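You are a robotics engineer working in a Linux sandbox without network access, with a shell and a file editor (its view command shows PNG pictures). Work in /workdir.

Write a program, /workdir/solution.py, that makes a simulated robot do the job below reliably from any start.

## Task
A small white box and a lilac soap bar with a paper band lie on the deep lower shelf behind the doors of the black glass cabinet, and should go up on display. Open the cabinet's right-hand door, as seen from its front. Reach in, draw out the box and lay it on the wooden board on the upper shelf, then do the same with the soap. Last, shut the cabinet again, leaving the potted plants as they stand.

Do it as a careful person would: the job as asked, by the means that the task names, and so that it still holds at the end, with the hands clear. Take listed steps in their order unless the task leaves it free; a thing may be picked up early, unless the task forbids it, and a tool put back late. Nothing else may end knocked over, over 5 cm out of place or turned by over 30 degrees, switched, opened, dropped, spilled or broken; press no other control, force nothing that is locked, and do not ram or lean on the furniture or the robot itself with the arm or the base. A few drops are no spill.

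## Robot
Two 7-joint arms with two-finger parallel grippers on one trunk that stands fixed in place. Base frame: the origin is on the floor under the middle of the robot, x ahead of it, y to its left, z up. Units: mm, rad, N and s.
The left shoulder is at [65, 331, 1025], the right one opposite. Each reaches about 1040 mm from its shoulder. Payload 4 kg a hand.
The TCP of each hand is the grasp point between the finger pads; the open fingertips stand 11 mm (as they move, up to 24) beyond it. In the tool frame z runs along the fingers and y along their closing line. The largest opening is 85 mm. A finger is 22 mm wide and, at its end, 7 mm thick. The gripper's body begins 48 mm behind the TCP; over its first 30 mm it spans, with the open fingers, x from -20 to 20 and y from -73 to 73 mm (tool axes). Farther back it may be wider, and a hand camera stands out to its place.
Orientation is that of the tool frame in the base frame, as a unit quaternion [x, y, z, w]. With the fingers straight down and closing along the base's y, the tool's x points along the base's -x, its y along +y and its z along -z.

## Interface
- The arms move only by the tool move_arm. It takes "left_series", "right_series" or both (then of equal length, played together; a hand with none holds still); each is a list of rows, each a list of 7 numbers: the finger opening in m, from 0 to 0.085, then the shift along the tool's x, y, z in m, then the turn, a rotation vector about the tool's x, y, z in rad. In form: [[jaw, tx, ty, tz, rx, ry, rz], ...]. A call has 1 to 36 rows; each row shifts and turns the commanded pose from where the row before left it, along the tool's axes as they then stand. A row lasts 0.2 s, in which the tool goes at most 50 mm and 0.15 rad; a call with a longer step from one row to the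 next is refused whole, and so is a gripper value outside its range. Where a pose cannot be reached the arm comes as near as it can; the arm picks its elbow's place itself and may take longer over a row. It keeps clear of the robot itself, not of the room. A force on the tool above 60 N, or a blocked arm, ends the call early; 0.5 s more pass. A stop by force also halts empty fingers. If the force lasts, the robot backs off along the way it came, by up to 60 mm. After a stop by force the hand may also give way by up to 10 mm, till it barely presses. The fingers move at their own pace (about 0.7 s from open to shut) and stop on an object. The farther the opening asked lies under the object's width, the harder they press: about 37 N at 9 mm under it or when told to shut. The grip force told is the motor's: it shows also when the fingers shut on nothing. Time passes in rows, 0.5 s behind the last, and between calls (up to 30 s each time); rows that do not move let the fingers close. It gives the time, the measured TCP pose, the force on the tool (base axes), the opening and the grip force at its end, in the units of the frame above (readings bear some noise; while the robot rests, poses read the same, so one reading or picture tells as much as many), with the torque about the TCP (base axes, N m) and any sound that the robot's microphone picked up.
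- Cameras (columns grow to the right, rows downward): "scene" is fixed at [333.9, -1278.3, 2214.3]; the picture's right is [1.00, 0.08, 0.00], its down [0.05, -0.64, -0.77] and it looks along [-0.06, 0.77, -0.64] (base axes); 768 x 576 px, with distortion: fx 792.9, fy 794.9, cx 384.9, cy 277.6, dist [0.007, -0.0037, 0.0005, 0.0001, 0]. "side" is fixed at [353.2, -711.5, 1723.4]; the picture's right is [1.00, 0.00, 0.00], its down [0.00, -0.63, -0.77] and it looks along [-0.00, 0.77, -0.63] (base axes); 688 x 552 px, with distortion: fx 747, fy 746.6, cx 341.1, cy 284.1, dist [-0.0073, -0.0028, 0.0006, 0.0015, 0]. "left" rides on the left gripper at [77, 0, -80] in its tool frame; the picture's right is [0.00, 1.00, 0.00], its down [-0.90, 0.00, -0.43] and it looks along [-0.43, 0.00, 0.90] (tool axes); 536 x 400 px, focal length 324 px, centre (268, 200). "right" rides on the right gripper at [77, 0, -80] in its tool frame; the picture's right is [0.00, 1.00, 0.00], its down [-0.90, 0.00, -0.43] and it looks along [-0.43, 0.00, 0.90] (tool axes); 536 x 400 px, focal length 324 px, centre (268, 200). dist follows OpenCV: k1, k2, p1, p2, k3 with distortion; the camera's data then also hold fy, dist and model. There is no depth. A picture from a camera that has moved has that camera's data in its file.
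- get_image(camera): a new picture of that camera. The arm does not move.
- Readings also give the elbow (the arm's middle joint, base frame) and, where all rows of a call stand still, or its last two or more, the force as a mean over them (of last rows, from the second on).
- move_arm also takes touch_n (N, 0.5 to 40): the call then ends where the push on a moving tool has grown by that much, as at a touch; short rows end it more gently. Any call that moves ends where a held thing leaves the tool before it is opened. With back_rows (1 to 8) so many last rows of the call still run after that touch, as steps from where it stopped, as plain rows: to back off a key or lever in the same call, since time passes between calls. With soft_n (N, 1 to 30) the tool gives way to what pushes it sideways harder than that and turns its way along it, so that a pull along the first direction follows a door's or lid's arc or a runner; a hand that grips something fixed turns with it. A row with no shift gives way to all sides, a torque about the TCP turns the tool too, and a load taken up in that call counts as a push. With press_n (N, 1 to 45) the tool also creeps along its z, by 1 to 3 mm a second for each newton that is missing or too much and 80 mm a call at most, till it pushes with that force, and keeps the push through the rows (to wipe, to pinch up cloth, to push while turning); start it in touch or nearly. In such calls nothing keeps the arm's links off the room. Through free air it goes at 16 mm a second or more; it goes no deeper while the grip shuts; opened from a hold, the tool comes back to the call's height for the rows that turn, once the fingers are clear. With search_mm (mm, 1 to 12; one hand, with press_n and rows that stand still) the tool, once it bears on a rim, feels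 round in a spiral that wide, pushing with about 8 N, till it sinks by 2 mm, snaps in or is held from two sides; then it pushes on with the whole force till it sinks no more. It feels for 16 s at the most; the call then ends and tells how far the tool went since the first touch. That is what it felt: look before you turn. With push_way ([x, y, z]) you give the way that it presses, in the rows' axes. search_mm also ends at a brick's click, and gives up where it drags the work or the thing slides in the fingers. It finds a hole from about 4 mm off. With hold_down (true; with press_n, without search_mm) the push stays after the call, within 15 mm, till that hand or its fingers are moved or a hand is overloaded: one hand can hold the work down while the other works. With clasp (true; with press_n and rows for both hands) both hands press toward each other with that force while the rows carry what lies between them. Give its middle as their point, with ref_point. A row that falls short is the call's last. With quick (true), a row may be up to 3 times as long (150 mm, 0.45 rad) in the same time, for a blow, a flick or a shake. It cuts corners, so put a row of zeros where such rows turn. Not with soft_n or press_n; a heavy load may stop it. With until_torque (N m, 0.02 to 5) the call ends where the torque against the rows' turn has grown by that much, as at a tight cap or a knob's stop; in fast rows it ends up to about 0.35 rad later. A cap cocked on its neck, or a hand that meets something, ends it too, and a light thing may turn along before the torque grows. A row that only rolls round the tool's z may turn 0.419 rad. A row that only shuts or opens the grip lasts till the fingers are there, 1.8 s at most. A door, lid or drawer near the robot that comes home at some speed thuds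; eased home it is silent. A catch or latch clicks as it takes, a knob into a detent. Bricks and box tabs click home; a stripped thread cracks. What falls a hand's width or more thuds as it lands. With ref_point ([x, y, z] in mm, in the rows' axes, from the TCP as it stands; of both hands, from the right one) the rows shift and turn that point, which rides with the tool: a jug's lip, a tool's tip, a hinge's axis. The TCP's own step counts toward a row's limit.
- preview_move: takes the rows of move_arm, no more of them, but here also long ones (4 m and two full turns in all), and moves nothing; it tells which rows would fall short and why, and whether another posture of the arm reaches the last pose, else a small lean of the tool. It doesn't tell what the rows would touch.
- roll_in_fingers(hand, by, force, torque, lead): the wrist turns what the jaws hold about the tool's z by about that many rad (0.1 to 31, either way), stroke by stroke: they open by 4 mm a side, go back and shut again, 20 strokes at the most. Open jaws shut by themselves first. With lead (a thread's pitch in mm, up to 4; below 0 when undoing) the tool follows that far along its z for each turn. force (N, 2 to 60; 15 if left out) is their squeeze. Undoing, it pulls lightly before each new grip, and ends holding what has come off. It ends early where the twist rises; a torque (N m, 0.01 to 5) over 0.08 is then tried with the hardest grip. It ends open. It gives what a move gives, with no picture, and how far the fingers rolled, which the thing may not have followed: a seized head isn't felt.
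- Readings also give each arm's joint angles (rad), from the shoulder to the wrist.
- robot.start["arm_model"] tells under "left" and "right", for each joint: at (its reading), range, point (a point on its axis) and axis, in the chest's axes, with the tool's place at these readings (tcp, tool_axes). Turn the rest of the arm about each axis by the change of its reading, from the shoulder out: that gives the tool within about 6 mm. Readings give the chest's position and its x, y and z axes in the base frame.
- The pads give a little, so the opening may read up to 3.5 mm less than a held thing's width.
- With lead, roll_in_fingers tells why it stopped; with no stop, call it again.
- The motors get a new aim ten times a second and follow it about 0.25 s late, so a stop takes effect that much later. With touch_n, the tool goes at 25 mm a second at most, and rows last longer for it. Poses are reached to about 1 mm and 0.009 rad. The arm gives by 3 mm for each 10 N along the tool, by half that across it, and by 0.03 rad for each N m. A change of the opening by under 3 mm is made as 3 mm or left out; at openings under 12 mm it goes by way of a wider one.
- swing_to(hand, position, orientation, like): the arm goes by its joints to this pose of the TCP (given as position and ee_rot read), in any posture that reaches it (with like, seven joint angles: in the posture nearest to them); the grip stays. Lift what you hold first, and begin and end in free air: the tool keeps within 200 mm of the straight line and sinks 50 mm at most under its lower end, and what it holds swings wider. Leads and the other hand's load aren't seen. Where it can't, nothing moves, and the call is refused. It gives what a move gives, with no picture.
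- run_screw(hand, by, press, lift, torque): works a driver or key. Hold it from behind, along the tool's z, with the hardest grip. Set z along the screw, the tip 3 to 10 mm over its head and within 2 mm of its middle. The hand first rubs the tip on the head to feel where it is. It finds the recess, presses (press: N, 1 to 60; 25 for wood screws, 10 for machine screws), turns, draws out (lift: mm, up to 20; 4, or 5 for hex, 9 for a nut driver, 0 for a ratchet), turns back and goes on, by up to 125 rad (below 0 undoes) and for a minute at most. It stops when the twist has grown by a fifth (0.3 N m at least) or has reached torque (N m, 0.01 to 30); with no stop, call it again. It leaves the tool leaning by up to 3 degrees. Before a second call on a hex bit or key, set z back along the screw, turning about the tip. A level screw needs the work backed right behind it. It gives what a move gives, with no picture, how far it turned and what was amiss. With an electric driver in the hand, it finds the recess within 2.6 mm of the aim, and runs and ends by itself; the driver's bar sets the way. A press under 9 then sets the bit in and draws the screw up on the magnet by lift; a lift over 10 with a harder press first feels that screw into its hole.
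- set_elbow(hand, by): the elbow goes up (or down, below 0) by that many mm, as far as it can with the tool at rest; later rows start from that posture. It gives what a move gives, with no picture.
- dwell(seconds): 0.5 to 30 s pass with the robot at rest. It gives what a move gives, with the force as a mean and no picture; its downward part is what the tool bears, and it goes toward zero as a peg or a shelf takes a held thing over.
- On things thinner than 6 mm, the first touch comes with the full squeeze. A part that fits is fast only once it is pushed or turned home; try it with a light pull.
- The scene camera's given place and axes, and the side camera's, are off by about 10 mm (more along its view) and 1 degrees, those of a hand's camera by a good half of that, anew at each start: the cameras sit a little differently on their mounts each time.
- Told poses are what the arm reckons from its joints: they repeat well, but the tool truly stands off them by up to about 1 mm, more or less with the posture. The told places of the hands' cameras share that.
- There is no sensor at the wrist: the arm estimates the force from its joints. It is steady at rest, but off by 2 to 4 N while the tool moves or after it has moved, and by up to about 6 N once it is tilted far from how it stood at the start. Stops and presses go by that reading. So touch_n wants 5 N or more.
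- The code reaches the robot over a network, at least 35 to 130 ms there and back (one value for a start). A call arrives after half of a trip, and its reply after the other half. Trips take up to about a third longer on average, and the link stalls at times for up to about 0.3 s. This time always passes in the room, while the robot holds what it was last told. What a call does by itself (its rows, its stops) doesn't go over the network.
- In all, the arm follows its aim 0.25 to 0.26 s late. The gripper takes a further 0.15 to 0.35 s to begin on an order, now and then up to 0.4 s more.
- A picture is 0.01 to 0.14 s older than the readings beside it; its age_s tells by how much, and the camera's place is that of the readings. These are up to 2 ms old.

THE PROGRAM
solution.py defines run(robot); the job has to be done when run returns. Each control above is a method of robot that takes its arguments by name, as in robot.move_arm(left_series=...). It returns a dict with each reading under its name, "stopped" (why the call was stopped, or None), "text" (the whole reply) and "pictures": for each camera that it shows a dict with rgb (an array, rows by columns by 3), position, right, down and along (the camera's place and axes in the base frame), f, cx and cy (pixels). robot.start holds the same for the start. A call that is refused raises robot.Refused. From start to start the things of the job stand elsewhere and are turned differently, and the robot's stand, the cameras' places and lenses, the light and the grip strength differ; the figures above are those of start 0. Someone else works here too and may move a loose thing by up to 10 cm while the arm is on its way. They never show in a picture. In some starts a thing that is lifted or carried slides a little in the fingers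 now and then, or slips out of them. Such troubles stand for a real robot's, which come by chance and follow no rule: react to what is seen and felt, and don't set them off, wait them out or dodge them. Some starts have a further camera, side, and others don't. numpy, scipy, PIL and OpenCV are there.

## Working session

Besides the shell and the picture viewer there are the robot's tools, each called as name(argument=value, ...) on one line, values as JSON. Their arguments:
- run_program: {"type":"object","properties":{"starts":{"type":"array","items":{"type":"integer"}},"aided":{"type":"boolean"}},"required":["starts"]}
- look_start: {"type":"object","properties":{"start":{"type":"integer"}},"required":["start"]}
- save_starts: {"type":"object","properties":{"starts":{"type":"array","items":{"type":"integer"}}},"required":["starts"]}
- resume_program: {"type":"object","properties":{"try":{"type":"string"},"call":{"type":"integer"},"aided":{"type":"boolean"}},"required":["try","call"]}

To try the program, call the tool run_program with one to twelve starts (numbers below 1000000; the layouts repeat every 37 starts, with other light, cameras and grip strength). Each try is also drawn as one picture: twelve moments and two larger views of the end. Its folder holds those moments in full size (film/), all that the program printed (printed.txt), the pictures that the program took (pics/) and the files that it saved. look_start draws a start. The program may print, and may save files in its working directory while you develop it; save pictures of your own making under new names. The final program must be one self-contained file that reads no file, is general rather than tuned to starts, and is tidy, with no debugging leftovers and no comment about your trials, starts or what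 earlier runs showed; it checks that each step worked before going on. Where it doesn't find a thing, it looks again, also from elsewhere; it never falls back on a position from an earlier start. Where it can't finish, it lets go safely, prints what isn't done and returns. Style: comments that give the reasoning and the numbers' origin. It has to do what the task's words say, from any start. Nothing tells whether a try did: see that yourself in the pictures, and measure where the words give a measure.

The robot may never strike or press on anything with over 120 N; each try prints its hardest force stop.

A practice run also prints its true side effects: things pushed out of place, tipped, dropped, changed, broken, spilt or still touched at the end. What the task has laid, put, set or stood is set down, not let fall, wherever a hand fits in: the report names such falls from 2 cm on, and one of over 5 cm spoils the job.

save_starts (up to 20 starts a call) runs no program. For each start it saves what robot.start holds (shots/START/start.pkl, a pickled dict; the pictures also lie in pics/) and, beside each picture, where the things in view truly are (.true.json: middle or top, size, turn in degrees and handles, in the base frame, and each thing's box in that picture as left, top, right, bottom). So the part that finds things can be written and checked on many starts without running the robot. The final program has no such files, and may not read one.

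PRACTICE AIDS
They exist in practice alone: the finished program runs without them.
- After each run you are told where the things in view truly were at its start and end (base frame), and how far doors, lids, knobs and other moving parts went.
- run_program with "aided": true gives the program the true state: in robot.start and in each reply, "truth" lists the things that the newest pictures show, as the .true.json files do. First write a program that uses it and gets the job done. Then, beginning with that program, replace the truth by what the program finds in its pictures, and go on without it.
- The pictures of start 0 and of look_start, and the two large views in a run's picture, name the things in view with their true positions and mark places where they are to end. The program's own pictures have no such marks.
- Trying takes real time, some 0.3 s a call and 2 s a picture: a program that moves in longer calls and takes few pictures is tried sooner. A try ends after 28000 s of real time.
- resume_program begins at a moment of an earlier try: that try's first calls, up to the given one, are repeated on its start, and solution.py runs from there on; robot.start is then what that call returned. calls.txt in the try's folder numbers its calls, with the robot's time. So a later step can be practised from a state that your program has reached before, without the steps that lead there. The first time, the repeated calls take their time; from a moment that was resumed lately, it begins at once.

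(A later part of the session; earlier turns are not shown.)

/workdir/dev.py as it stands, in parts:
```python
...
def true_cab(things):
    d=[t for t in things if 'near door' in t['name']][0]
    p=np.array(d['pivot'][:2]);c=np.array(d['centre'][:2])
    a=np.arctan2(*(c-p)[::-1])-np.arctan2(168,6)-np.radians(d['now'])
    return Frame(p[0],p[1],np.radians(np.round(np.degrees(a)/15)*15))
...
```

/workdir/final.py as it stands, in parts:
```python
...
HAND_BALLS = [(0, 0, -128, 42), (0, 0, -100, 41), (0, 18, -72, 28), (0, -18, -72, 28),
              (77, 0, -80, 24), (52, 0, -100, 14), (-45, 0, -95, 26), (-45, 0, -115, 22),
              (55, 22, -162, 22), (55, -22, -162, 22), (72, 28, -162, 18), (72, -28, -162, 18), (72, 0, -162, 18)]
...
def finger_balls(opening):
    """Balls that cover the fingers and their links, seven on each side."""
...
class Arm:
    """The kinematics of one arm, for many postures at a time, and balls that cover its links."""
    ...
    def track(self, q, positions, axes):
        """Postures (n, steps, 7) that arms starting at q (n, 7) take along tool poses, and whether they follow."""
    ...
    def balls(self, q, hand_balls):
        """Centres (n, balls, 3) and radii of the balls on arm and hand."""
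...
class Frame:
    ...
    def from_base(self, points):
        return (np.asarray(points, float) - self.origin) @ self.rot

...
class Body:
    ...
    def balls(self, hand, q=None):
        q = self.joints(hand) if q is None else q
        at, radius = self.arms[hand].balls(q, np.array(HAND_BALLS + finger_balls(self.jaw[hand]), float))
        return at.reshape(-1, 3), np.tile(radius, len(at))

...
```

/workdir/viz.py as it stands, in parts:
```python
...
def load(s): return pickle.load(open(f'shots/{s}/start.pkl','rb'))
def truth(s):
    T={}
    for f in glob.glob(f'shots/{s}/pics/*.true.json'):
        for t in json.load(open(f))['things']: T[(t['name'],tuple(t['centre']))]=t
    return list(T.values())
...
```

run_program(starts=[100,101,102,103,104,105])

```text
start 100: the program ran to its end; ended at 225 s after 92 calls; force stops 0; side effects: none; picture: runs/029_start100/film.png
truly, at the start (base frame, mm): glass plant cabinet near door middle [549.0, 128.0, 1047.0], turned to 0.0 degrees (shut 0.0, open 105.0); tape refill box middle [727.0, 380.0, 756.0], turned 114.0 degrees; serving board middle [651.0, 243.0, 1056.0], turned -161.0 degrees; lavender soap middle [801.0, 301.0, 756.0], turned -139.0 degrees; tiny pothos middle [517.0, 345.0, 795.0], turned 96.0 degrees; stool middle [840.0, -263.0, 223.0], turned 55.0 degrees
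truly, at the end (base frame, mm): glass plant cabinet near door middle [549.0, 128.0, 1047.0], turned to 0.0 degrees (shut 0.0, open 105.0); tape refill box middle [698.0, 245.0, 1076.0], turned 55.0 degrees; serving board middle [651.0, 243.0, 1056.0], turned -161.0 degrees; lavender soap middle [603.0, 244.0, 1076.0], turned -134.0 degrees; glass plant cabinet far door middle [312.0, 365.0, 1047.0], turned to 0.0 degrees (shut 0.0, open 105.0); tiny pilea middle [413.0, 422.0, 1100.0], turned 0.0 degrees; tiny fern middle [571.0, 400.0, 1105.0], turned 2.0 degrees; tiny pothos middle [517.0, 345.0, 795.0], turned 96.0 degrees
truly, parts that move: glass plant cabinet near door turns from 0 (shut) to 105 (open) degrees: 0 at the start, 0 to 90.6 on the way, 0 at the end; glass plant cabinet far door turns from 0 (shut) to 105 (open) degrees: 0 at the start, 0 to 0 on the way, 0 at the end
Done: box and soap lie on the board, and the door is shut.

start 101: the program ran to its end; ended at 235 s after 99 calls; force stops 0; side effects: none; picture: runs/029_start101/film.png
truly, at the start (base frame, mm): glass plant cabinet near door middle [549.0, 199.0, 1047.0], turned to 0.0 degrees (shut 0.0, open 105.0); tape refill box middle [703.0, 402.0, 756.0], turned 177.0 degrees; serving board middle [716.0, 363.0, 1056.0], turned 72.0 degrees; lavender soap middle [794.0, 329.0, 756.0], turned 118.0 degrees; glass plant cabinet far door middle [312.0, 436.0, 1047.0], turned to 0.0 degrees (shut 0.0, open 105.0); tiny pilea middle [429.0, 508.0, 1100.0], turned 0.0 degrees; tiny fern middle [363.0, 612.0, 1107.0], turned -155.0 degrees; tiny fern middle [586.0, 486.0, 1105.0], turned 2.0 degrees
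truly, at the end (base frame, mm): glass plant cabinet near door middle [549.0, 199.0, 1047.0], turned to -0.0 degrees (shut 0.0, open 105.0); tape refill box middle [745.0, 401.0, 1076.0], turned -131.0 degrees; serving board middle [716.0, 363.0, 1056.0], turned 72.0 degrees; lavender soap middle [700.0, 317.0, 1076.0], turned 140.0 degrees; glass plant cabinet far door middle [312.0, 436.0, 1047.0], turned to -0.0 degrees (shut 0.0, open 105.0); tiny pilea middle [429.0, 508.0, 1100.0], turned 0.0 degrees; tiny fern middle [586.0, 486.0, 1105.0], turned 2.0 degrees; tiny pothos middle [532.0, 432.0, 795.0], turned 96.0 degrees
truly, parts that move: glass plant cabinet near door turns from 0 (shut) to 105 (open) degrees: 0 at the start, 0 to 90.2 on the way, -0 at the end; glass plant cabinet far door turns from 0 (shut) to 105 (open) degrees: 0 at the start, 0 to 0 on the way, -0 at the end
Done: box and soap lie on the board, and the door is shut.

start 102: the program ran to its end; ended at 230 s after 93 calls; force stops 0; side effects: none; picture: runs/029_start102/film.png
truly, at the start (base frame, mm): glass plant cabinet near door middle [549.0, 128.0, 1047.0], turned to 0.0 degrees (shut 0.0, open 105.0); tape refill box middle [683.0, 329.0, 756.0], turned 7.0 degrees; serving board middle [658.0, 208.0, 1056.0], turned 29.0 degrees; lavender soap middle [796.0, 260.0, 756.0], turned -122.0 degrees; tiny pothos middle [545.0, 373.0, 795.0], turned 96.0 degrees; tiny fern middle [522.0, 527.0, 799.0], turned -4.0 degrees
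truly, at the end (base frame, mm): glass plant cabinet near door middle [549.0, 128.0, 1047.0], turned to 0.0 degrees (shut 0.0, open 105.0); tape refill box middle [728.0, 199.0, 1076.0], turned 32.0 degrees; serving board middle [658.0, 208.0, 1056.0], turned 29.0 degrees; lavender soap middle [626.0, 219.0, 1076.0], turned -152.0 degrees; glass plant cabinet far door middle [312.0, 365.0, 1047.0], turned to 0.0 degrees (shut 0.0, open 105.0); tiny pilea middle [441.0, 450.0, 1100.0], turned 0.0 degrees; tiny fern middle [598.0, 428.0, 1105.0], turned 3.0 degrees; tiny pothos middle [545.0, 373.0, 795.0], turned 96.0 degrees
truly, parts that move: glass plant cabinet near door turns from 0 (shut) to 105 (open) degrees: 0 at the start, 0 to 90.3 on the way, 0 at the end; glass plant cabinet far door turns from 0 (shut) to 105 (open) degrees: 0 at the start, 0 to 0 on the way, 0 at the end
Done: box and soap lie on the board, and the door is shut.

start 103: the program ran to its end; ended at 234 s after 104 calls; force stops 0; side effects: none; picture: runs/029_start103/film.png
truly, at the start (base frame, mm): glass plant cabinet near door middle [549.0, 128.0, 1047.0], turned to 0.0 degrees (shut 0.0, open 105.0); tape refill box middle [718.0, 372.0, 756.0], turned 112.0 degrees; serving board middle [694.0, 203.0, 1056.0], turned 107.0 degrees; lavender soap middle [813.0, 311.0, 756.0], turned 149.0 degrees; glass plant cabinet far door middle [312.0, 365.0, 1047.0], turned to 0.0 degrees (shut 0.0, open 105.0); tiny pilea middle [421.0, 430.0, 1100.0], turned 0.0 degrees; tiny fern middle [578.0, 408.0, 1105.0], turned 2.0 degrees; tiny fern middle [355.0, 533.0, 1107.0], turned -155.0 degrees
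truly, at the end (base frame, mm): glass plant cabinet near door middle [549.0, 128.0, 1047.0], turned to -0.0 degrees (shut 0.0, open 105.0); tape refill box middle [675.0, 259.0, 1076.0], turned 32.0 degrees; serving board middle [694.0, 203.0, 1056.0], turned 107.0 degrees; lavender soap middle [719.0, 169.0, 1076.0], turned -169.0 degrees; glass plant cabinet far door middle [312.0, 365.0, 1047.0], turned to 0.0 degrees (shut 0.0, open 105.0); tiny pilea middle [421.0, 430.0, 1100.0], turned 0.0 degrees; tiny fern middle [578.0, 408.0, 1105.0], turned 2.0 degrees; tiny pothos middle [525.0, 353.0, 795.0], turned 96.0 degrees
truly, parts that move: glass plant cabinet near door turns from 0 (shut) to 105 (open) degrees: 0 at the start, 0 to 90.2 on the way, -0 at the end; glass plant cabinet far door turns from 0 (shut) to 105 (open) degrees: 0 at the start, 0 to 0 on the way, 0 at the end
Done: box and soap lie on the board, and the door is shut.

start 104: the program ran to its end; ended at 232 s after 91 calls; force stops 0; side effects: none; picture: runs/029_start104/film.png
truly, at the start (base frame, mm): glass plant cabinet near door middle [549.0, 128.0, 1047.0], turned to 0.0 degrees (shut 0.0, open 105.0); tape refill box middle [709.0, 356.0, 756.0], turned 45.0 degrees; serving board middle [720.0, 263.0, 1056.0], turned 59.0 degrees; lavender soap middle [793.0, 296.0, 756.0], turned 99.0 degrees; tiny pothos middle [526.0, 355.0, 795.0], turned 96.0 degrees; stool middle [840.0, -263.0, 223.0], turned 55.0 degrees
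truly, at the end (base frame, mm): glass plant cabinet near door middle [549.0, 128.0, 1047.0], turned to 0.0 degrees (shut 0.0, open 105.0); tape refill box middle [707.0, 321.0, 1076.0], turned 58.0 degrees; serving board middle [720.0, 263.0, 1056.0], turned 59.0 degrees; lavender soap middle [693.0, 211.0, 1076.0], turned 127.0 degrees; glass plant cabinet far door middle [312.0, 365.0, 1047.0], turned to 0.0 degrees (shut 0.0, open 105.0); tiny pilea middle [422.0, 431.0, 1100.0], turned 0.0 degrees; tiny fern middle [580.0, 409.0, 1105.0], turned 2.0 degrees; tiny pothos middle [526.0, 355.0, 795.0], turned 96.0 degrees
truly, parts that move: glass plant cabinet near door turns from 0 (shut) to 105 (open) degrees: 0 at the start, 0 to 90.3 on the way, 0 at the end; glass plant cabinet far door turns from 0 (shut) to 105 (open) degrees: 0 at the start, 0 to 0 on the way, 0 at the end
Done: box and soap lie on the board, and the door is shut.

start 105: the program ran to its end; ended at 300 s after 104 calls; force stops 0; side effects: none; picture: runs/029_start105/film.png
truly, at the start (base frame, mm): glass plant cabinet near door middle [579.0, -98.0, 1047.0], turned to 0.0 degrees (shut 0.0, open 105.0); tape refill box middle [850.0, -50.0, 756.0], turned 0.0 degrees; serving board middle [838.0, -139.0, 1056.0], turned -68.0 degrees; lavender soap middle [828.0, -135.0, 756.0], turned 127.0 degrees; glass plant cabinet far door middle [579.0, 238.0, 1047.0], turned to 0.0 degrees (shut 0.0, open 105.0); tiny pilea middle [700.0, 206.0, 1100.0], turned -45.0 degrees; tiny fern middle [795.0, 80.0, 1105.0], turned -43.0 degrees
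truly, at the end (base frame, mm): glass plant cabinet near door middle [579.0, -98.0, 1047.0], turned to -0.0 degrees (shut 0.0, open 105.0); tape refill box middle [810.0, -84.0, 1076.0], turned 2.0 degrees; serving board middle [838.0, -139.0, 1056.0], turned -68.0 degrees; lavender soap middle [858.0, -186.0, 1076.0], turned 166.0 degrees; glass plant cabinet far door middle [579.0, 238.0, 1047.0], turned to -0.0 degrees (shut 0.0, open 105.0); tiny pilea middle [700.0, 206.0, 1100.0], turned -45.0 degrees; tiny fern middle [726.0, 326.0, 1107.0], turned 160.0 degrees; tiny fern middle [795.0, 80.0, 1105.0], turned -43.0 degrees; tiny pothos middle [719.0, 79.0, 795.0], turned 51.0 degrees
truly, parts that move: glass plant cabinet near door turns from 0 (shut) to 105 (open) degrees: 0 at the start, 0 to 103.1 on the way, -0 at the end; glass plant cabinet far door turns from 0 (shut) to 105 (open) degrees: 0 at the start, 0 to 0 on the way, -0 at the end
Done: box and soap lie on the board, and the door is shut.
```

View /workdir/runs/029_start103/film.png

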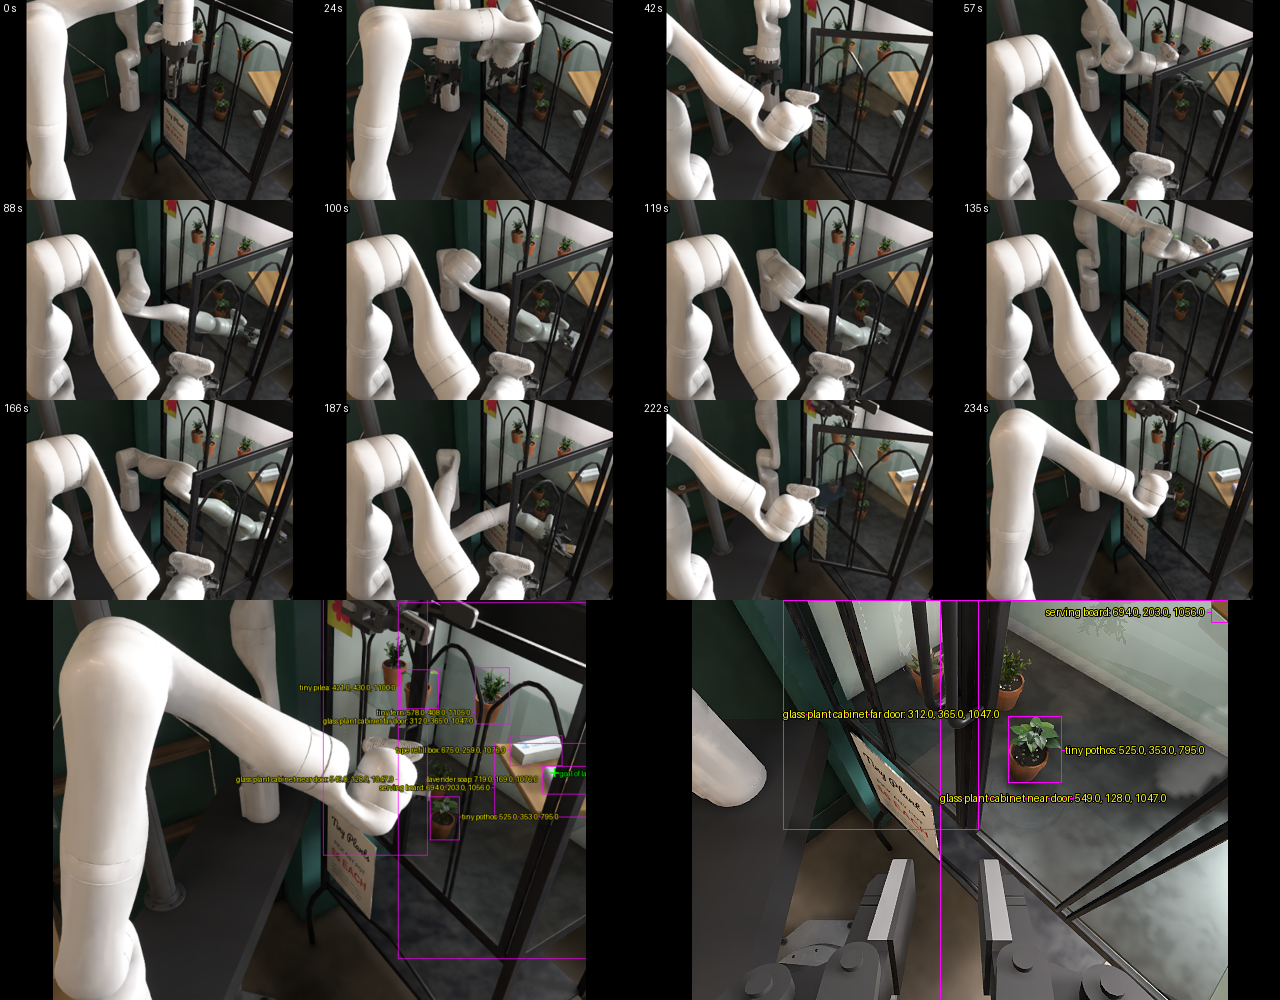

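```bash
cd /workdir && ls runs/029_start103 runs/029_start103/film | head -40; cat runs/029_start103/printed.txt | head
```

```text
runs/029_start103:
calls.txt
film
film.png
pics
printed.txt
solution.py

runs/029_start103/film:
00_0s.png
01_24s.png
02_42s.png
03_57s.png
04_88s.png
05_100s.png
06_119s.png
07_135s.png
08_166s.png
09_187s.png
10_222s.png
11_234s.png
Done: box and soap lie on the board, and the door is shut.
```

```bash
cd /workdir && cat > tmp/meas.py <<'EOF'
"""usage: lines 'start bx by bz byaw  Bx By Byaw  sx sy sz syaw'"""
import sys,numpy as np
def rot(a): a=np.radians(a);return np.array([[np.cos(a),-np.sin(a)],[np.sin(a),np.cos(a)]])
C=np.array([(1,1),(1,-1),(-1,-1),(-1,1)])/2
def pts(c,a,s):
    k=(C*s)@rot(a).T+c;return np.concatenate([np.linspace(k[i],k[(i+1)%4],30) for i in range(4)])
for l in sys.stdin:
    if not l.strip(): continue
    k,bx,by,bz,ba,Bx,By,Ba,sx,sy,sz,sa=map(float,l.split())
    b,s=pts((bx,by),ba,(100,40)),pts((sx,sy),sa,(74.5,50))
    ins=lambda p:(np.array([109.5,69.6])-np.abs((p-(Bx,By))@rot(Ba))).min()
    print(int(k),'box inset %.0f z %.0f | soap inset %.0f z %.0f | gap %.0f'%(ins(b),bz,ins(s),sz,np.linalg.norm(b[:,None]-s,axis=2).min()))
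EOF
python3 tmp/meas.py <<'EOF'
100 698 245 1076 55 651 243 -161 603 244 1076 -134
101 745 401 1076 -131 716 363 72 700 317 1076 140
102 728 199 1076 32 658 208 29 626 219 1076 -152
103 675 259 1076 32 694 203 107 719 169 1076 -169
104 707 321 1076 58 720 263 59 693 211 1076 127
105 810 -84 1076 2 838 -139 -68 858 -186 1076 166
EOF
```

```text
100 box inset 11 z 1076 | soap inset 14 z 1076 | gap 27
101 box inset 11 z 1076 | soap inset 24 z 1076 | gap 18
102 box inset 2 z 1076 | soap inset 19 z 1076 | gap 23
103 box inset 14 z 1076 | soap inset 16 z 1076 | gap 43
104 box inset 8 z 1076 | soap inset 14 z 1076 | gap 14
105 box inset 10 z 1076 | soap inset 16 z 1076 | gap 49
```

run_program(starts=[106,107,108,109,110,111,112,113])

```text
start 106: the program ran to its end; ended at 203 s after 101 calls; force stops 0; side effects: none; picture: runs/030_start106/film.png
truly, at the start (base frame, mm): glass plant cabinet near door middle [549.0, 199.0, 1047.0], turned to 0.0 degrees (shut 0.0, open 105.0); tape refill box middle [694.0, 411.0, 756.0], turned 45.0 degrees; serving board middle [767.0, 314.0, 1056.0], turned -125.0 degrees; lavender soap middle [772.0, 351.0, 756.0], turned 142.0 degrees; glass plant cabinet far door middle [312.0, 436.0, 1047.0], turned to 0.0 degrees (shut 0.0, open 105.0); tiny pilea middle [406.0, 486.0, 1100.0], turned 0.0 degrees; tiny fern middle [564.0, 464.0, 1105.0], turned 2.0 degrees; tiny fern middle [340.0, 589.0, 1107.0], turned -155.0 degrees
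truly, at the end (base frame, mm): glass plant cabinet near door middle [549.0, 199.0, 1047.0], turned to 0.0 degrees (shut 0.0, open 105.0); tape refill box middle [800.0, 344.0, 1076.0], turned 27.0 degrees; serving board middle [767.0, 314.0, 1056.0], turned -125.0 degrees; lavender soap middle [725.0, 275.0, 1076.0], turned 135.0 degrees; glass plant cabinet far door middle [312.0, 436.0, 1047.0], turned to -0.0 degrees (shut 0.0, open 105.0); tiny pilea middle [406.0, 486.0, 1100.0], turned 0.0 degrees; tiny fern middle [564.0, 464.0, 1105.0], turned 2.0 degrees; tiny pothos middle [510.0, 409.0, 795.0], turned 96.0 degrees
truly, parts that move: glass plant cabinet near door turns from 0 (shut) to 105 (open) degrees: 0 at the start, 0 to 90.4 on the way, 0 at the end; glass plant cabinet far door turns from 0 (shut) to 105 (open) degrees: 0 at the start, 0 to 0 on the way, -0 at the end
Done: box and soap lie on the board, and the door is shut.

start 107: the program ran to its end; ended at 229 s after 93 calls; force stops 0; side effects: none; picture: runs/030_start107/film.png
truly, at the start (base frame, mm): glass plant cabinet near door middle [549.0, 128.0, 1047.0], turned to 0.0 degrees (shut 0.0, open 105.0); tape refill box middle [692.0, 367.0, 756.0], turned 120.0 degrees; serving board middle [697.0, 234.0, 1056.0], turned 144.0 degrees; lavender soap middle [764.0, 259.0, 756.0], turned -152.0 degrees; glass plant cabinet far door middle [312.0, 365.0, 1047.0], turned to 0.0 degrees (shut 0.0, open 105.0); tiny pilea middle [418.0, 427.0, 1100.0], turned 0.0 degrees; tiny fern middle [576.0, 405.0, 1105.0], turned 2.0 degrees; tiny fern middle [352.0, 531.0, 1107.0], turned -155.0 degrees
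truly, at the end (base frame, mm): glass plant cabinet near door middle [549.0, 128.0, 1047.0], turned to 0.0 degrees (shut 0.0, open 105.0); tape refill box middle [659.0, 262.0, 1076.0], turned 53.0 degrees; serving board middle [697.0, 234.0, 1056.0], turned 144.0 degrees; lavender soap middle [733.0, 206.0, 1076.0], turned -142.0 degrees; glass plant cabinet far door middle [312.0, 365.0, 1047.0], turned to 0.0 degrees (shut 0.0, open 105.0); tiny pilea middle [418.0, 427.0, 1100.0], turned 0.0 degrees; tiny fern middle [576.0, 405.0, 1105.0], turned 2.0 degrees; tiny pothos middle [522.0, 350.0, 795.0], turned 96.0 degrees
truly, parts that move: glass plant cabinet near door turns from 0 (shut) to 105 (open) degrees: 0 at the start, 0 to 90.3 on the way, 0 at the end; glass plant cabinet far door turns from 0 (shut) to 105 (open) degrees: 0 at the start, 0 to 0 on the way, 0 at the end
Done: box and soap lie on the board, and the door is shut.

start 108: the program ran to its end; ended at 251 s after 99 calls; force stops 0; side effects: none; picture: runs/030_start108/film.png
truly, at the start (base frame, mm): glass plant cabinet near door middle [529.0, -248.0, 1047.0], turned to 0.0 degrees (shut 0.0, open 105.0); tape refill box middle [823.0, -201.0, 756.0], turned -110.0 degrees; serving board middle [768.0, -259.0, 1056.0], turned 154.0 degrees; lavender soap middle [793.0, -328.0, 756.0], turned -15.0 degrees; glass plant cabinet far door middle [529.0, 88.0, 1047.0], turned to 0.0 degrees (shut 0.0, open 105.0); tiny pilea middle [613.0, 56.0, 1100.0], turned -45.0 degrees; tiny fern middle [640.0, 176.0, 1107.0], turned 160.0 degrees; tiny fern middle [708.0, -70.0, 1105.0], turned -43.0 degrees
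truly, at the end (base frame, mm): glass plant cabinet near door middle [529.0, -248.0, 1047.0], turned to 0.0 degrees (shut 0.0, open 105.0); tape refill box middle [808.0, -262.0, 1076.0], turned 168.0 degrees; serving board middle [768.0, -259.0, 1056.0], turned 155.0 degrees; lavender soap middle [704.0, -258.0, 1076.0], turned -19.0 degrees; glass plant cabinet far door middle [529.0, 88.0, 1047.0], turned to -0.0 degrees (shut 0.0, open 105.0); tiny pilea middle [613.0, 56.0, 1100.0], turned -45.0 degrees; tiny fern middle [640.0, 176.0, 1107.0], turned 160.0 degrees; tiny fern middle [708.0, -70.0, 1105.0], turned -43.0 degrees; tiny pothos middle [632.0, -71.0, 795.0], turned 51.0 degrees; tiny succulent middle [654.0, 177.0, 778.0], turned 7.0 degrees
truly, parts that move: glass plant cabinet near door turns from 0 (shut) to 105 (open) degrees: 0 at the start, 0 to 89.7 on the way, 0 at the end; glass plant cabinet far door turns from 0 (shut) to 105 (open) degrees: 0 at the start, 0 to 0 on the way, -0 at the end
Done: box and soap lie on the board, and the door is shut.

start 109: the program ran to its end; ended at 210 s after 97 calls; force stops 0; side effects: none; picture: runs/030_start109/film.png
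truly, at the start (base frame, mm): glass plant cabinet near door middle [579.0, -98.0, 1047.0], turned to 0.0 degrees (shut 0.0, open 105.0); tape refill box middle [874.0, -53.0, 756.0], turned -27.0 degrees; serving board middle [835.0, -147.0, 1056.0], turned -95.0 degrees; lavender soap middle [872.0, -168.0, 756.0], turned -4.0 degrees; glass plant cabinet far door middle [579.0, 238.0, 1047.0], turned to 0.0 degrees (shut 0.0, open 105.0); tiny pilea middle [703.0, 206.0, 1100.0], turned -45.0 degrees
truly, at the end (base frame, mm): glass plant cabinet near door middle [579.0, -98.0, 1047.0], turned to -0.0 degrees (shut 0.0, open 105.0); tape refill box middle [842.0, -81.0, 1076.0], turned -12.0 degrees; serving board middle [835.0, -147.0, 1056.0], turned -95.0 degrees; lavender soap middle [819.0, -168.0, 1076.0], turned -11.0 degrees; glass plant cabinet far door middle [579.0, 238.0, 1047.0], turned to 0.0 degrees (shut 0.0, open 105.0); tiny pilea middle [703.0, 206.0, 1100.0], turned -45.0 degrees; tiny fern middle [729.0, 326.0, 1107.0], turned 160.0 degrees; tiny fern middle [798.0, 80.0, 1105.0], turned -43.0 degrees; tiny pothos middle [722.0, 79.0, 795.0], turned 51.0 degrees; tiny succulent middle [743.0, 327.0, 778.0], turned 7.0 degrees
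truly, parts that move: glass plant cabinet near door turns from 0 (shut) to 105 (open) degrees: 0 at the start, 0 to 100 on the way, -0 at the end; glass plant cabinet far door turns from 0 (shut) to 105 (open) degrees: 0 at the start, 0 to 0 on the way, 0 at the end
Done: box and soap lie on the board, and the door is shut.

start 110: the program ran to its end; ended at 371 s after 109 calls; force stops 6, the hardest at 82 N; side effects: pressed on wall far with the arm or base; picture: runs/030_start110/film.png
truly, at the start (base frame, mm): glass plant cabinet near door middle [429.0, -248.0, 1047.0], turned to 0.0 degrees (shut 0.0, open 105.0); tape refill box middle [716.0, -200.0, 756.0], turned 0.0 degrees; serving board middle [643.0, -222.0, 1056.0], turned 3.0 degrees; lavender soap middle [698.0, -283.0, 756.0], turned 43.0 degrees; tiny fern middle [592.0, 176.0, 1107.0], turned 160.0 degrees; glass plant cabinet far door middle [429.0, 88.0, 1047.0], turned to 0.0 degrees (shut 0.0, open 105.0); tiny pilea middle [566.0, 56.0, 1100.0], turned -45.0 degrees
truly, at the end (base frame, mm): glass plant cabinet near door middle [429.0, -248.0, 1047.0], turned to 0.0 degrees (shut 0.0, open 105.0); tape refill box middle [683.0, -238.0, 1076.0], turned -14.0 degrees; serving board middle [643.0, -222.0, 1056.0], turned 3.0 degrees; lavender soap middle [579.0, -224.0, 1076.0], turned 81.0 degrees; glass plant cabinet far door middle [429.0, 88.0, 1047.0], turned to -0.0 degrees (shut 0.0, open 105.0); tiny pilea middle [566.0, 56.0, 1100.0], turned -45.0 degrees; tiny fern middle [661.0, -70.0, 1105.0], turned -43.0 degrees; tiny fern middle [592.0, 176.0, 1107.0], turned 160.0 degrees; tiny pothos middle [585.0, -71.0, 795.0], turned 51.0 degrees
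truly, parts that move: glass plant cabinet near door turns from 0 (shut) to 105 (open) degrees: 0 at the start, 0 to 60.5 on the way, 0 at the end; glass plant cabinet far door turns from 0 (shut) to 105 (open) degrees: 0 at the start, 0 to 0 on the way, -0 at the end
Done: box and soap lie on the board, and the door is shut.

start 111: the program ran to its end; ended at 229 s after 102 calls; force stops 0; side effects: none; picture: runs/030_start111/film.png
truly, at the start (base frame, mm): glass plant cabinet near door middle [479.0, 2.0, 1047.0], turned to 0.0 degrees (shut 0.0, open 105.0); tape refill box middle [740.0, 34.0, 756.0], turned 128.0 degrees; serving board middle [732.0, -39.0, 1056.0], turned 128.0 degrees; lavender soap middle [754.0, -78.0, 756.0], turned 87.0 degrees; glass plant cabinet far door middle [479.0, 338.0, 1047.0], turned to 0.0 degrees (shut 0.0, open 105.0); tiny pilea middle [585.0, 306.0, 1100.0], turned -45.0 degrees; tiny fern middle [611.0, 426.0, 1107.0], turned 160.0 degrees; tiny fern middle [680.0, 180.0, 1105.0], turned -43.0 degrees
truly, at the end (base frame, mm): glass plant cabinet near door middle [479.0, 2.0, 1047.0], turned to 0.0 degrees (shut 0.0, open 105.0); tape refill box middle [757.0, -75.0, 1076.0], turned 169.0 degrees; serving board middle [732.0, -39.0, 1056.0], turned 128.0 degrees; lavender soap middle [702.0, 7.0, 1076.0], turned 83.0 degrees; glass plant cabinet far door middle [479.0, 338.0, 1047.0], turned to 0.0 degrees (shut 0.0, open 105.0); tiny fern middle [611.0, 426.0, 1107.0], turned 160.0 degrees; tiny pilea middle [585.0, 306.0, 1100.0], turned -45.0 degrees; tiny fern middle [680.0, 180.0, 1105.0], turned -43.0 degrees; tiny succulent middle [625.0, 427.0, 778.0], turned 7.0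 degrees; tiny pothos middle [604.0, 179.0, 795.0], turned 51.0 degrees
truly, parts that move: glass plant cabinet near door turns from 0 (shut) to 105 (open) degrees: 0 at the start, 0 to 90.2 on the way, 0 at the end; glass plant cabinet far door turns from 0 (shut) to 105 (open) degrees: 0 at the start, 0 to 0 on the way, 0 at the end
Done: box and soap lie on the board, and the door is shut.

start 112: the program ran to its end; ended at 179 s after 82 calls; force stops 0; side effects: none; picture: runs/030_start112/film.png
truly, at the start (base frame, mm): glass plant cabinet near door middle [549.0, 340.0, 1047.0], turned to 0.0 degrees (shut 0.0, open 105.0); tape refill box middle [721.0, 585.0, 756.0], turned -163.0 degrees; serving board middle [766.0, 504.0, 1056.0], turned 113.0 degrees; lavender soap middle [789.0, 483.0, 756.0], turned 116.0 degrees; glass plant cabinet far door middle [312.0, 577.0, 1047.0], turned to 0.0 degrees (shut 0.0, open 105.0); tiny pilea middle [454.0, 648.0, 1100.0], turned 0.0 degrees; tiny fern middle [389.0, 753.0, 1107.0], turned -155.0 degrees; tiny fern middle [612.0, 626.0, 1105.0], turned 2.0 degrees
truly, at the end (base frame, mm): glass plant cabinet near door middle [549.0, 340.0, 1047.0], turned to -0.0 degrees (shut 0.0, open 105.0); tape refill box middle [748.0, 545.0, 1076.0], turned -126.0 degrees; serving board middle [766.0, 504.0, 1056.0], turned 113.0 degrees; lavender soap middle [768.0, 438.0, 1076.0], turned 122.0 degrees; glass plant cabinet far door middle [312.0, 577.0, 1047.0], turned to 0.0 degrees (shut 0.0, open 105.0); tiny pilea middle [454.0, 648.0, 1100.0], turned 0.0 degrees; tiny fern middle [612.0, 626.0, 1105.0], turned 2.0 degrees; tiny pothos middle [558.0, 572.0, 795.0], turned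 96.0 degrees
truly, parts that move: glass plant cabinet near door turns from 0 (shut) to 105 (open) degrees: 0 at the start, 0 to 90.1 on the way, -0 at the end; glass plant cabinet far door turns from 0 (shut) to 105 (open) degrees: 0 at the start, 0 to 0 on the way, 0 at the end
Done: box and soap lie on the board, and the door is shut.

start 113: the program ran to its end; ended at 185 s after 78 calls; force stops 0; side effects: none; picture: runs/030_start113/film.png
truly, at the start (base frame, mm): glass plant cabinet near door middle [529.0, 152.0, 1047.0], turned to 0.0 degrees (shut 0.0, open 105.0); tape refill box middle [764.0, 200.0, 756.0], turned 0.0 degrees; serving board middle [676.0, 115.0, 1056.0], turned -156.0 degrees; lavender soap middle [781.0, 79.0, 756.0], turned -172.0 degrees; glass plant cabinet far door middle [529.0, 488.0, 1047.0], turned to 0.0 degrees (shut 0.0, open 105.0); tiny pilea middle [615.0, 456.0, 1100.0], turned -45.0 degrees; tiny fern middle [710.0, 330.0, 1105.0], turned -43.0 degrees
truly, at the end (base frame, mm): glass plant cabinet near door middle [529.0, 152.0, 1047.0], turned to -0.0 degrees (shut 0.0, open 105.0); tape refill box middle [637.0, 84.0, 1076.0], turned -22.0 degrees; serving board middle [676.0, 115.0, 1056.0], turned -156.0 degrees; lavender soap middle [712.0, 145.0, 1076.0], turned 161.0 degrees; glass plant cabinet far door middle [529.0, 488.0, 1047.0], turned to 0.0 degrees (shut 0.0, open 105.0); tiny fern middle [641.0, 576.0, 1107.0], turned 160.0 degrees; tiny pilea middle [615.0, 456.0, 1100.0], turned -45.0 degrees; tiny fern middle [710.0, 330.0, 1105.0], turned -43.0 degrees; tiny pothos middle [634.0, 329.0, 795.0], turned 51.0 degrees
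truly, parts that move: glass plant cabinet near door turns from 0 (shut) to 105 (open) degrees: 0 at the start, 0 to 90 on the way, -0 at the end; glass plant cabinet far door turns from 0 (shut) to 105 (open) degrees: 0 at the start, 0 to 0 on the way, 0 at the end
Done: box and soap lie on the board, and the door is shut.
```

View /workdir/runs/030_start110/film.png

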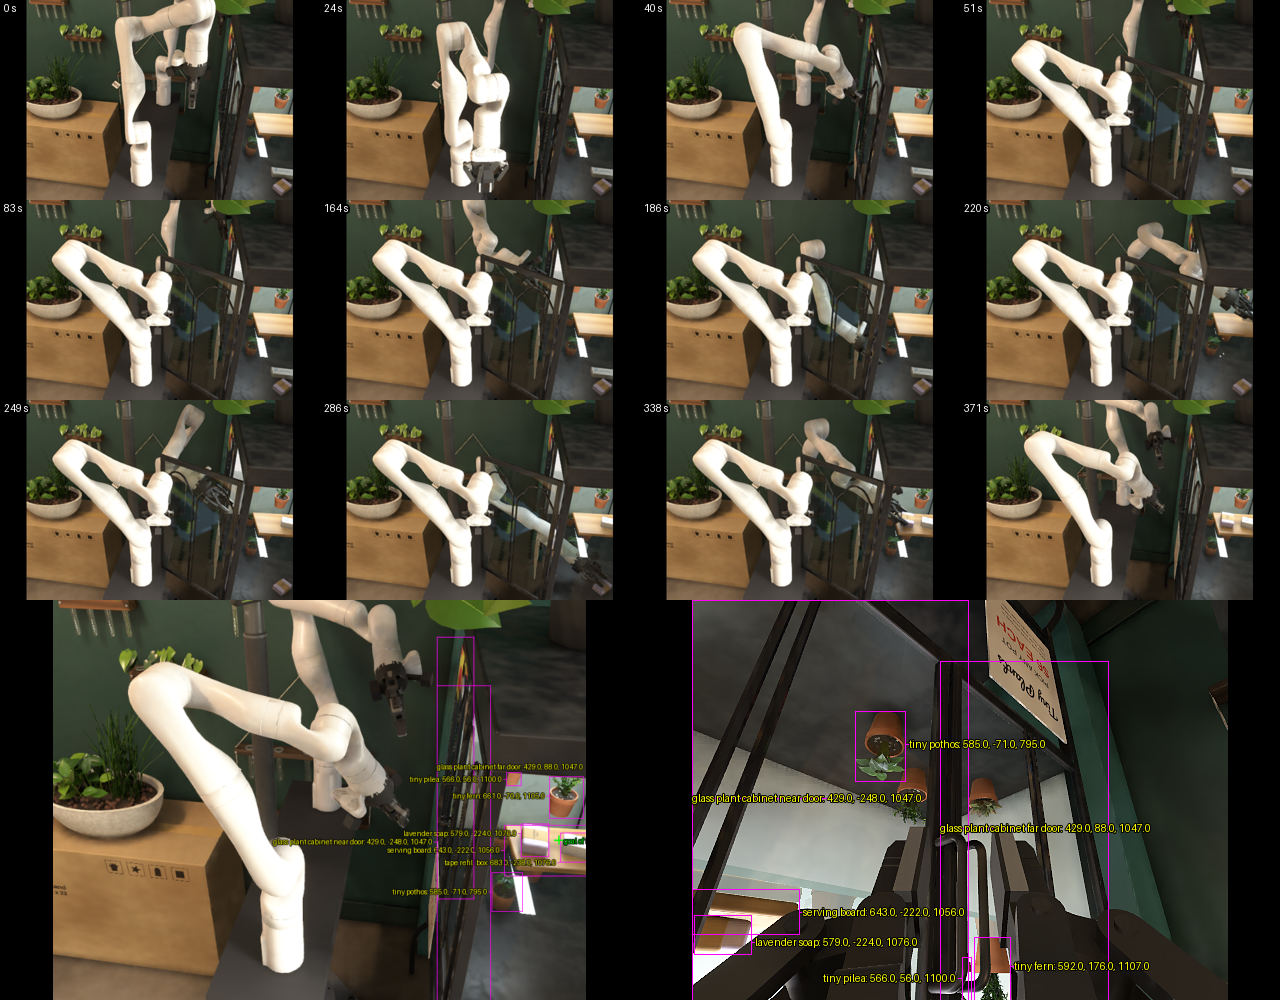

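```bash
cd /workdir; head -70 runs/030_start110/calls.txt | cut -c1-200; ls runs | grep -E "start(36|6|43|73)$"
```

```text
1 16.8 s move_arm
2 18.3 s move_arm
3 23.7 s move_arm
4 29.0 s move_arm
5 31.6 s move_arm
6 32.3 s move_arm
7 32.4 s get_image
8 34.6 s move_arm
9 36.9 s move_arm
10 38.1 s move_arm
11 39.6 s move_arm
12 41.6 s move_arm
13 43.3 s move_arm
14 45.1 s move_arm
15 47.4 s move_arm
16 49.4 s move_arm
17 50.8 s move_arm
18 78.1 s move_arm
19 80.0 s move_arm
20 81.7 s move_arm
21 83.3 s move_arm
22 84.9 s move_arm
23 86.7 s move_arm
24 118.8 s move_arm
25 120.7 s move_arm
26 156.1 s move_arm
27 161.5 s move_arm
28 164.3 s move_arm
29 164.3 s get_image
30 175.4 s move_arm
31 180.7 s move_arm
32 182.5 s move_arm
33 185.8 s move_arm
34 185.9 s get_image
35 195.1 s move_arm
36 196.4 s set_elbow
37 199.6 s move_arm
38 200.3 s move_arm
39 200.4 s get_image
40 203.6 s move_arm
41 205.0 s move_arm
42 206.1 s move_arm
43 207.2 s dwell
44 208.3 s move_arm
45 212.2 s move_arm
46 217.2 s move_arm
47 217.2 s get_image
48 219.8 s move_arm
49 222.8 s move_arm
50 223.9 s move_arm
51 225.5 s move_arm
52 225.5 s get_image
53 235.4 s move_arm
54 236.7 s move_arm
55 238.9 s set_elbow
56 244.3 s move_arm
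57 249.2 s move_arm
58 252.6 s move_arm
59 252.6 s get_image
60 270.4 s move_arm
61 272.2 s move_arm
62 273.9 s set_elbow
63 279.4 s move_arm
64 283.1 s move_arm
65 283.9 s move_arm
66 283.9 s get_image
67 286.4 s move_arm
68 292.4 s move_arm
69 293.5 s move_arm
70 293.6 s get_image
021_start6
025_start43
```

```bash
cd /workdir && printf "import sys;sys.path.insert(0,'/workdir')\nfrom devjob import run\n" > solution.py && cat tmp/lg.sh
```

```text
# usage: lg.sh RUN from [to]
sed -n "/$2/,${3:+/}${3:-\$}${3:+/}p" runs/$1/dev.txt | grep -v '^door \|  path \|elbow\|make way\|pot \|as much as was asked' | sed 's/; the commanded.*one//' | cut -c1-${W:-175}
```

run_program(starts=[110], aided=true)

```text
start 110: the program ran to its end; ended at 286 s after 96 calls; force stops 3, the hardest at 75 N; side effects: pressed on wall far with the arm or base; picture: runs/031_start110/film.png
truly, at the start (base frame, mm): glass plant cabinet near door middle [429.0, -248.0, 1047.0], turned to 0.0 degrees (shut 0.0, open 105.0); tape refill box middle [716.0, -200.0, 756.0], turned 0.0 degrees; serving board middle [643.0, -222.0, 1056.0], turned 3.0 degrees; lavender soap middle [698.0, -283.0, 756.0], turned 43.0 degrees; tiny fern middle [592.0, 176.0, 1107.0], turned 160.0 degrees; glass plant cabinet far door middle [429.0, 88.0, 1047.0], turned to 0.0 degrees (shut 0.0, open 105.0); tiny pilea middle [566.0, 56.0, 1100.0], turned -45.0 degrees
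truly, at the end (base frame, mm): glass plant cabinet near door middle [429.0, -248.0, 1047.0], turned to 0.0 degrees (shut 0.0, open 105.0); tape refill box middle [684.0, -243.0, 1076.0], turned -9.0 degrees; serving board middle [643.0, -222.0, 1056.0], turned 3.0 degrees; lavender soap middle [589.0, -231.0, 1076.0], turned 74.0 degrees; glass plant cabinet far door middle [429.0, 88.0, 1047.0], turned to -0.0 degrees (shut 0.0, open 105.0); tiny pilea middle [566.0, 56.0, 1100.0], turned -45.0 degrees; tiny fern middle [661.0, -70.0, 1105.0], turned -43.0 degrees; tiny pothos middle [585.0, -71.0, 795.0], turned 51.0 degrees
truly, parts that move: glass plant cabinet near door turns from 0 (shut) to 105 (open) degrees: 0 at the start, 0 to 60.2 on the way, 0 at the end; glass plant cabinet far door turns from 0 (shut) to 105 (open) degrees: 0 at the start, 0 to 0 on the way, -0 at the end
STOPPED stopped in row 4 (left hand): the force on the tool passed its limit at 75 N (the readings are from after the stop); the commanded pose is now the measured one [-1.1 -0.3 -1.1]
STOPPED stopped in row 3 (left hand): the force on the tool passed its limit at 63 N (the readings are from after the stop); the commanded pose is now the measured one [-1.3 -1.9 -1.6]
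STOPPED stopped in row 6 (left hand): the force on the tool passed its limit at 63 N (the readings are from after the stop); the commanded pose is now the measured one [-2.9  0.4 -1.6]
Done: box and soap lie on the board, and the door is shut.
```

```bash
cd /workdir && cp final.py solution.py; grep -v "^door " runs/031_start110/dev.txt | head -40 | cut -c1-170; cat > tmp/stops.py <<'EOF'
import sys,pickle,viz
from p8_shelf import *
from dev import true_cab
np.set_printoptions(suppress=True,precision=2,linewidth=200)
run,k=sys.argv[1],int(sys.argv[2])
log=pickle.load(open(f'runs/{run}/log.pkl','rb'));st=viz.load(k);cab=true_cab(viz.truth(k));print('cab',cab.origin,cab.yaw)
for i,(h,before,P,A,after,stopped,pose) in enumerate(log):
    if stopped and 'limit' in stopped:
        arm=Arm(st,h);row=int(stopped.split('row ')[1].split()[0])
        path=arm.track(before[None],P[:row+1],A[:row+1])[0][0]
        for r in range(max(row-3,0),len(path)):
            at,rad=arm.balls(path[r],np.array(HAND_BALLS+finger_balls(85.)));c=cab.from_base(at[0]);j=np.argsort(-(c[:,1]+rad))[:2]
            print(i,h,'row',r+1,'stop',row,[(int(n),c[n].round(),float(rad[n])) for n in j])
EOF
PYTHONPATH=. python3 tmp/stops.py 031_start110 36
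```

```text
mount right (np.float64(0.94), array([ 69.9,  -0.4, -80.2]))
mount left (np.float64(0.98), array([ 76.4,  -2.5, -89.4]))
cabinet [ 424.9 -416.2    0. ] 0.04 [[378, 655], [297, 359], [293, 374], [491, 750]]
   handle err [ 1.6 -0.3  0. ] 0.04
coverage {'left': np.int64(74), 'right': np.int64(0)}
  path right share 1.0 rounds 47 cost 2376 t 0.0
way 59.99999999999999 [ 1.  -1.  -0.1]
cabinet [ 424.  -416.4    0. ] 0.03 [[385, 626], [293, 358], [284, 358], [490, 750], [228, 281]]
   handle err [ 0.9 -0.4  0. ] 0.03
handle 8.0 [-0.8 -2.6  0.4]
  seeking board (-30, 180, 1175)
  path left share 1.0 rounds 19 cost 1652 t 46.7
   rows 5 miss 89 [-0.1 -0.1 -0.1  0.  -0.  -0.  -0.1] [ 1.8 -0.3  1.2  1.3  0.2  1.8  2.4]
  path left share 1.0 rounds 5 cost 1466 t 49.0
STOPPED stopped in row 4 (left hand): the force on the tool passed its limit at 75 N (the readings are from after the stop); the commanded pose is now the measured one [-
  path left share 1.0 rounds 9 cost 1410 t 53.5
STOPPED stopped in row 3 (left hand): the force on the tool passed its limit at 63 N (the readings are from after the stop); the commanded pose is now the measured one [-
  no path left share 1.0 goals 562 ends [-24.  17.  17.  16.   7.  25.]
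  no path left share 0.7 goals 562 ends [-24.  17.  17.  16.   7.  25.]
  no path left share 0.7 goals 562 ends [-24.  17.  17.  16.   7.  25.]
  no path left share 0.5 goals 562 ends [-24.  17.  17.  16.   7.  25.]
  seeking board (50, 150, 1165)
  no path left share 1.0 goals 917 ends [-24.  29.  25.  26.  20.  15.]
  path left share 0.7 rounds 5 cost 1407 t 56.8
STOPPED stopped in row 6 (left hand): the force on the tool passed its limit at 63 N (the readings are from after the stop); the commanded pose is now the measured one [-
  no path left share 1.0 goals 700 ends [-18.  29.  25.  26.  20.  15.]
  no path left share 0.7 goals 700 ends [-18.  29.  25.  26.  20.  15.]
  no path left share 0.7 goals 700 ends [-18.  29.  25.  26.  20.  15.]
  path left share 0.5 rounds 235 cost 2745 t 89.8
   rows 5 miss 72 [ 0.1  0.   0.1 -0.  -0.   0.   0. ] [ 1.6 -0.2  1.2  1.4  0.2  1.9  2.5]
  no path left share 1.0 goals 700 ends [-7. 29. 25. 26. 20. 15.]
  no path left share 0.7 goals 700 ends [-7. 29. 25. 26. 20. 15.]
  no path left share 0.7 goals 700 ends [-7. 29. 25. 26. 20. 15.]
  path left share 0.5 rounds 297 cost 2717 t 109.9
    #1 board [ 217  194 1056] 3 o81 f1.00 err [-1.6 -0.4  0. ] 0
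    #2 box [290 216 756] 0 o76 f1.00 err [-2.2 -0.7  0. ] 0 | soap [272 133 756] 43 o153 f1.00 err [-2.5 -0.4  0. ] 0
  plans [120]
  grasp box [290. 216. 756.] 0 heading 2 skew -2 along -18 open 54 
    #3 box [292 216 756] 0 o105 f0.98 err [-0.3 -0.3  0. ] 0 | soap [274 134 756] 43 o137 f1.00 err [-0.4  0.3  0. ] -0
  clamp 36.3 39.3 13.6Traceback (most recent call last):
  File "/workdir/tmp/stops.py", line 1, in <module>
    import sys,pickle,viz
  File "/workdir/viz.py", line 1, in <module>
    import numpy as np,cv2,pickle,json,glob
ModuleNotFoundError: No module named 'cv2'
```

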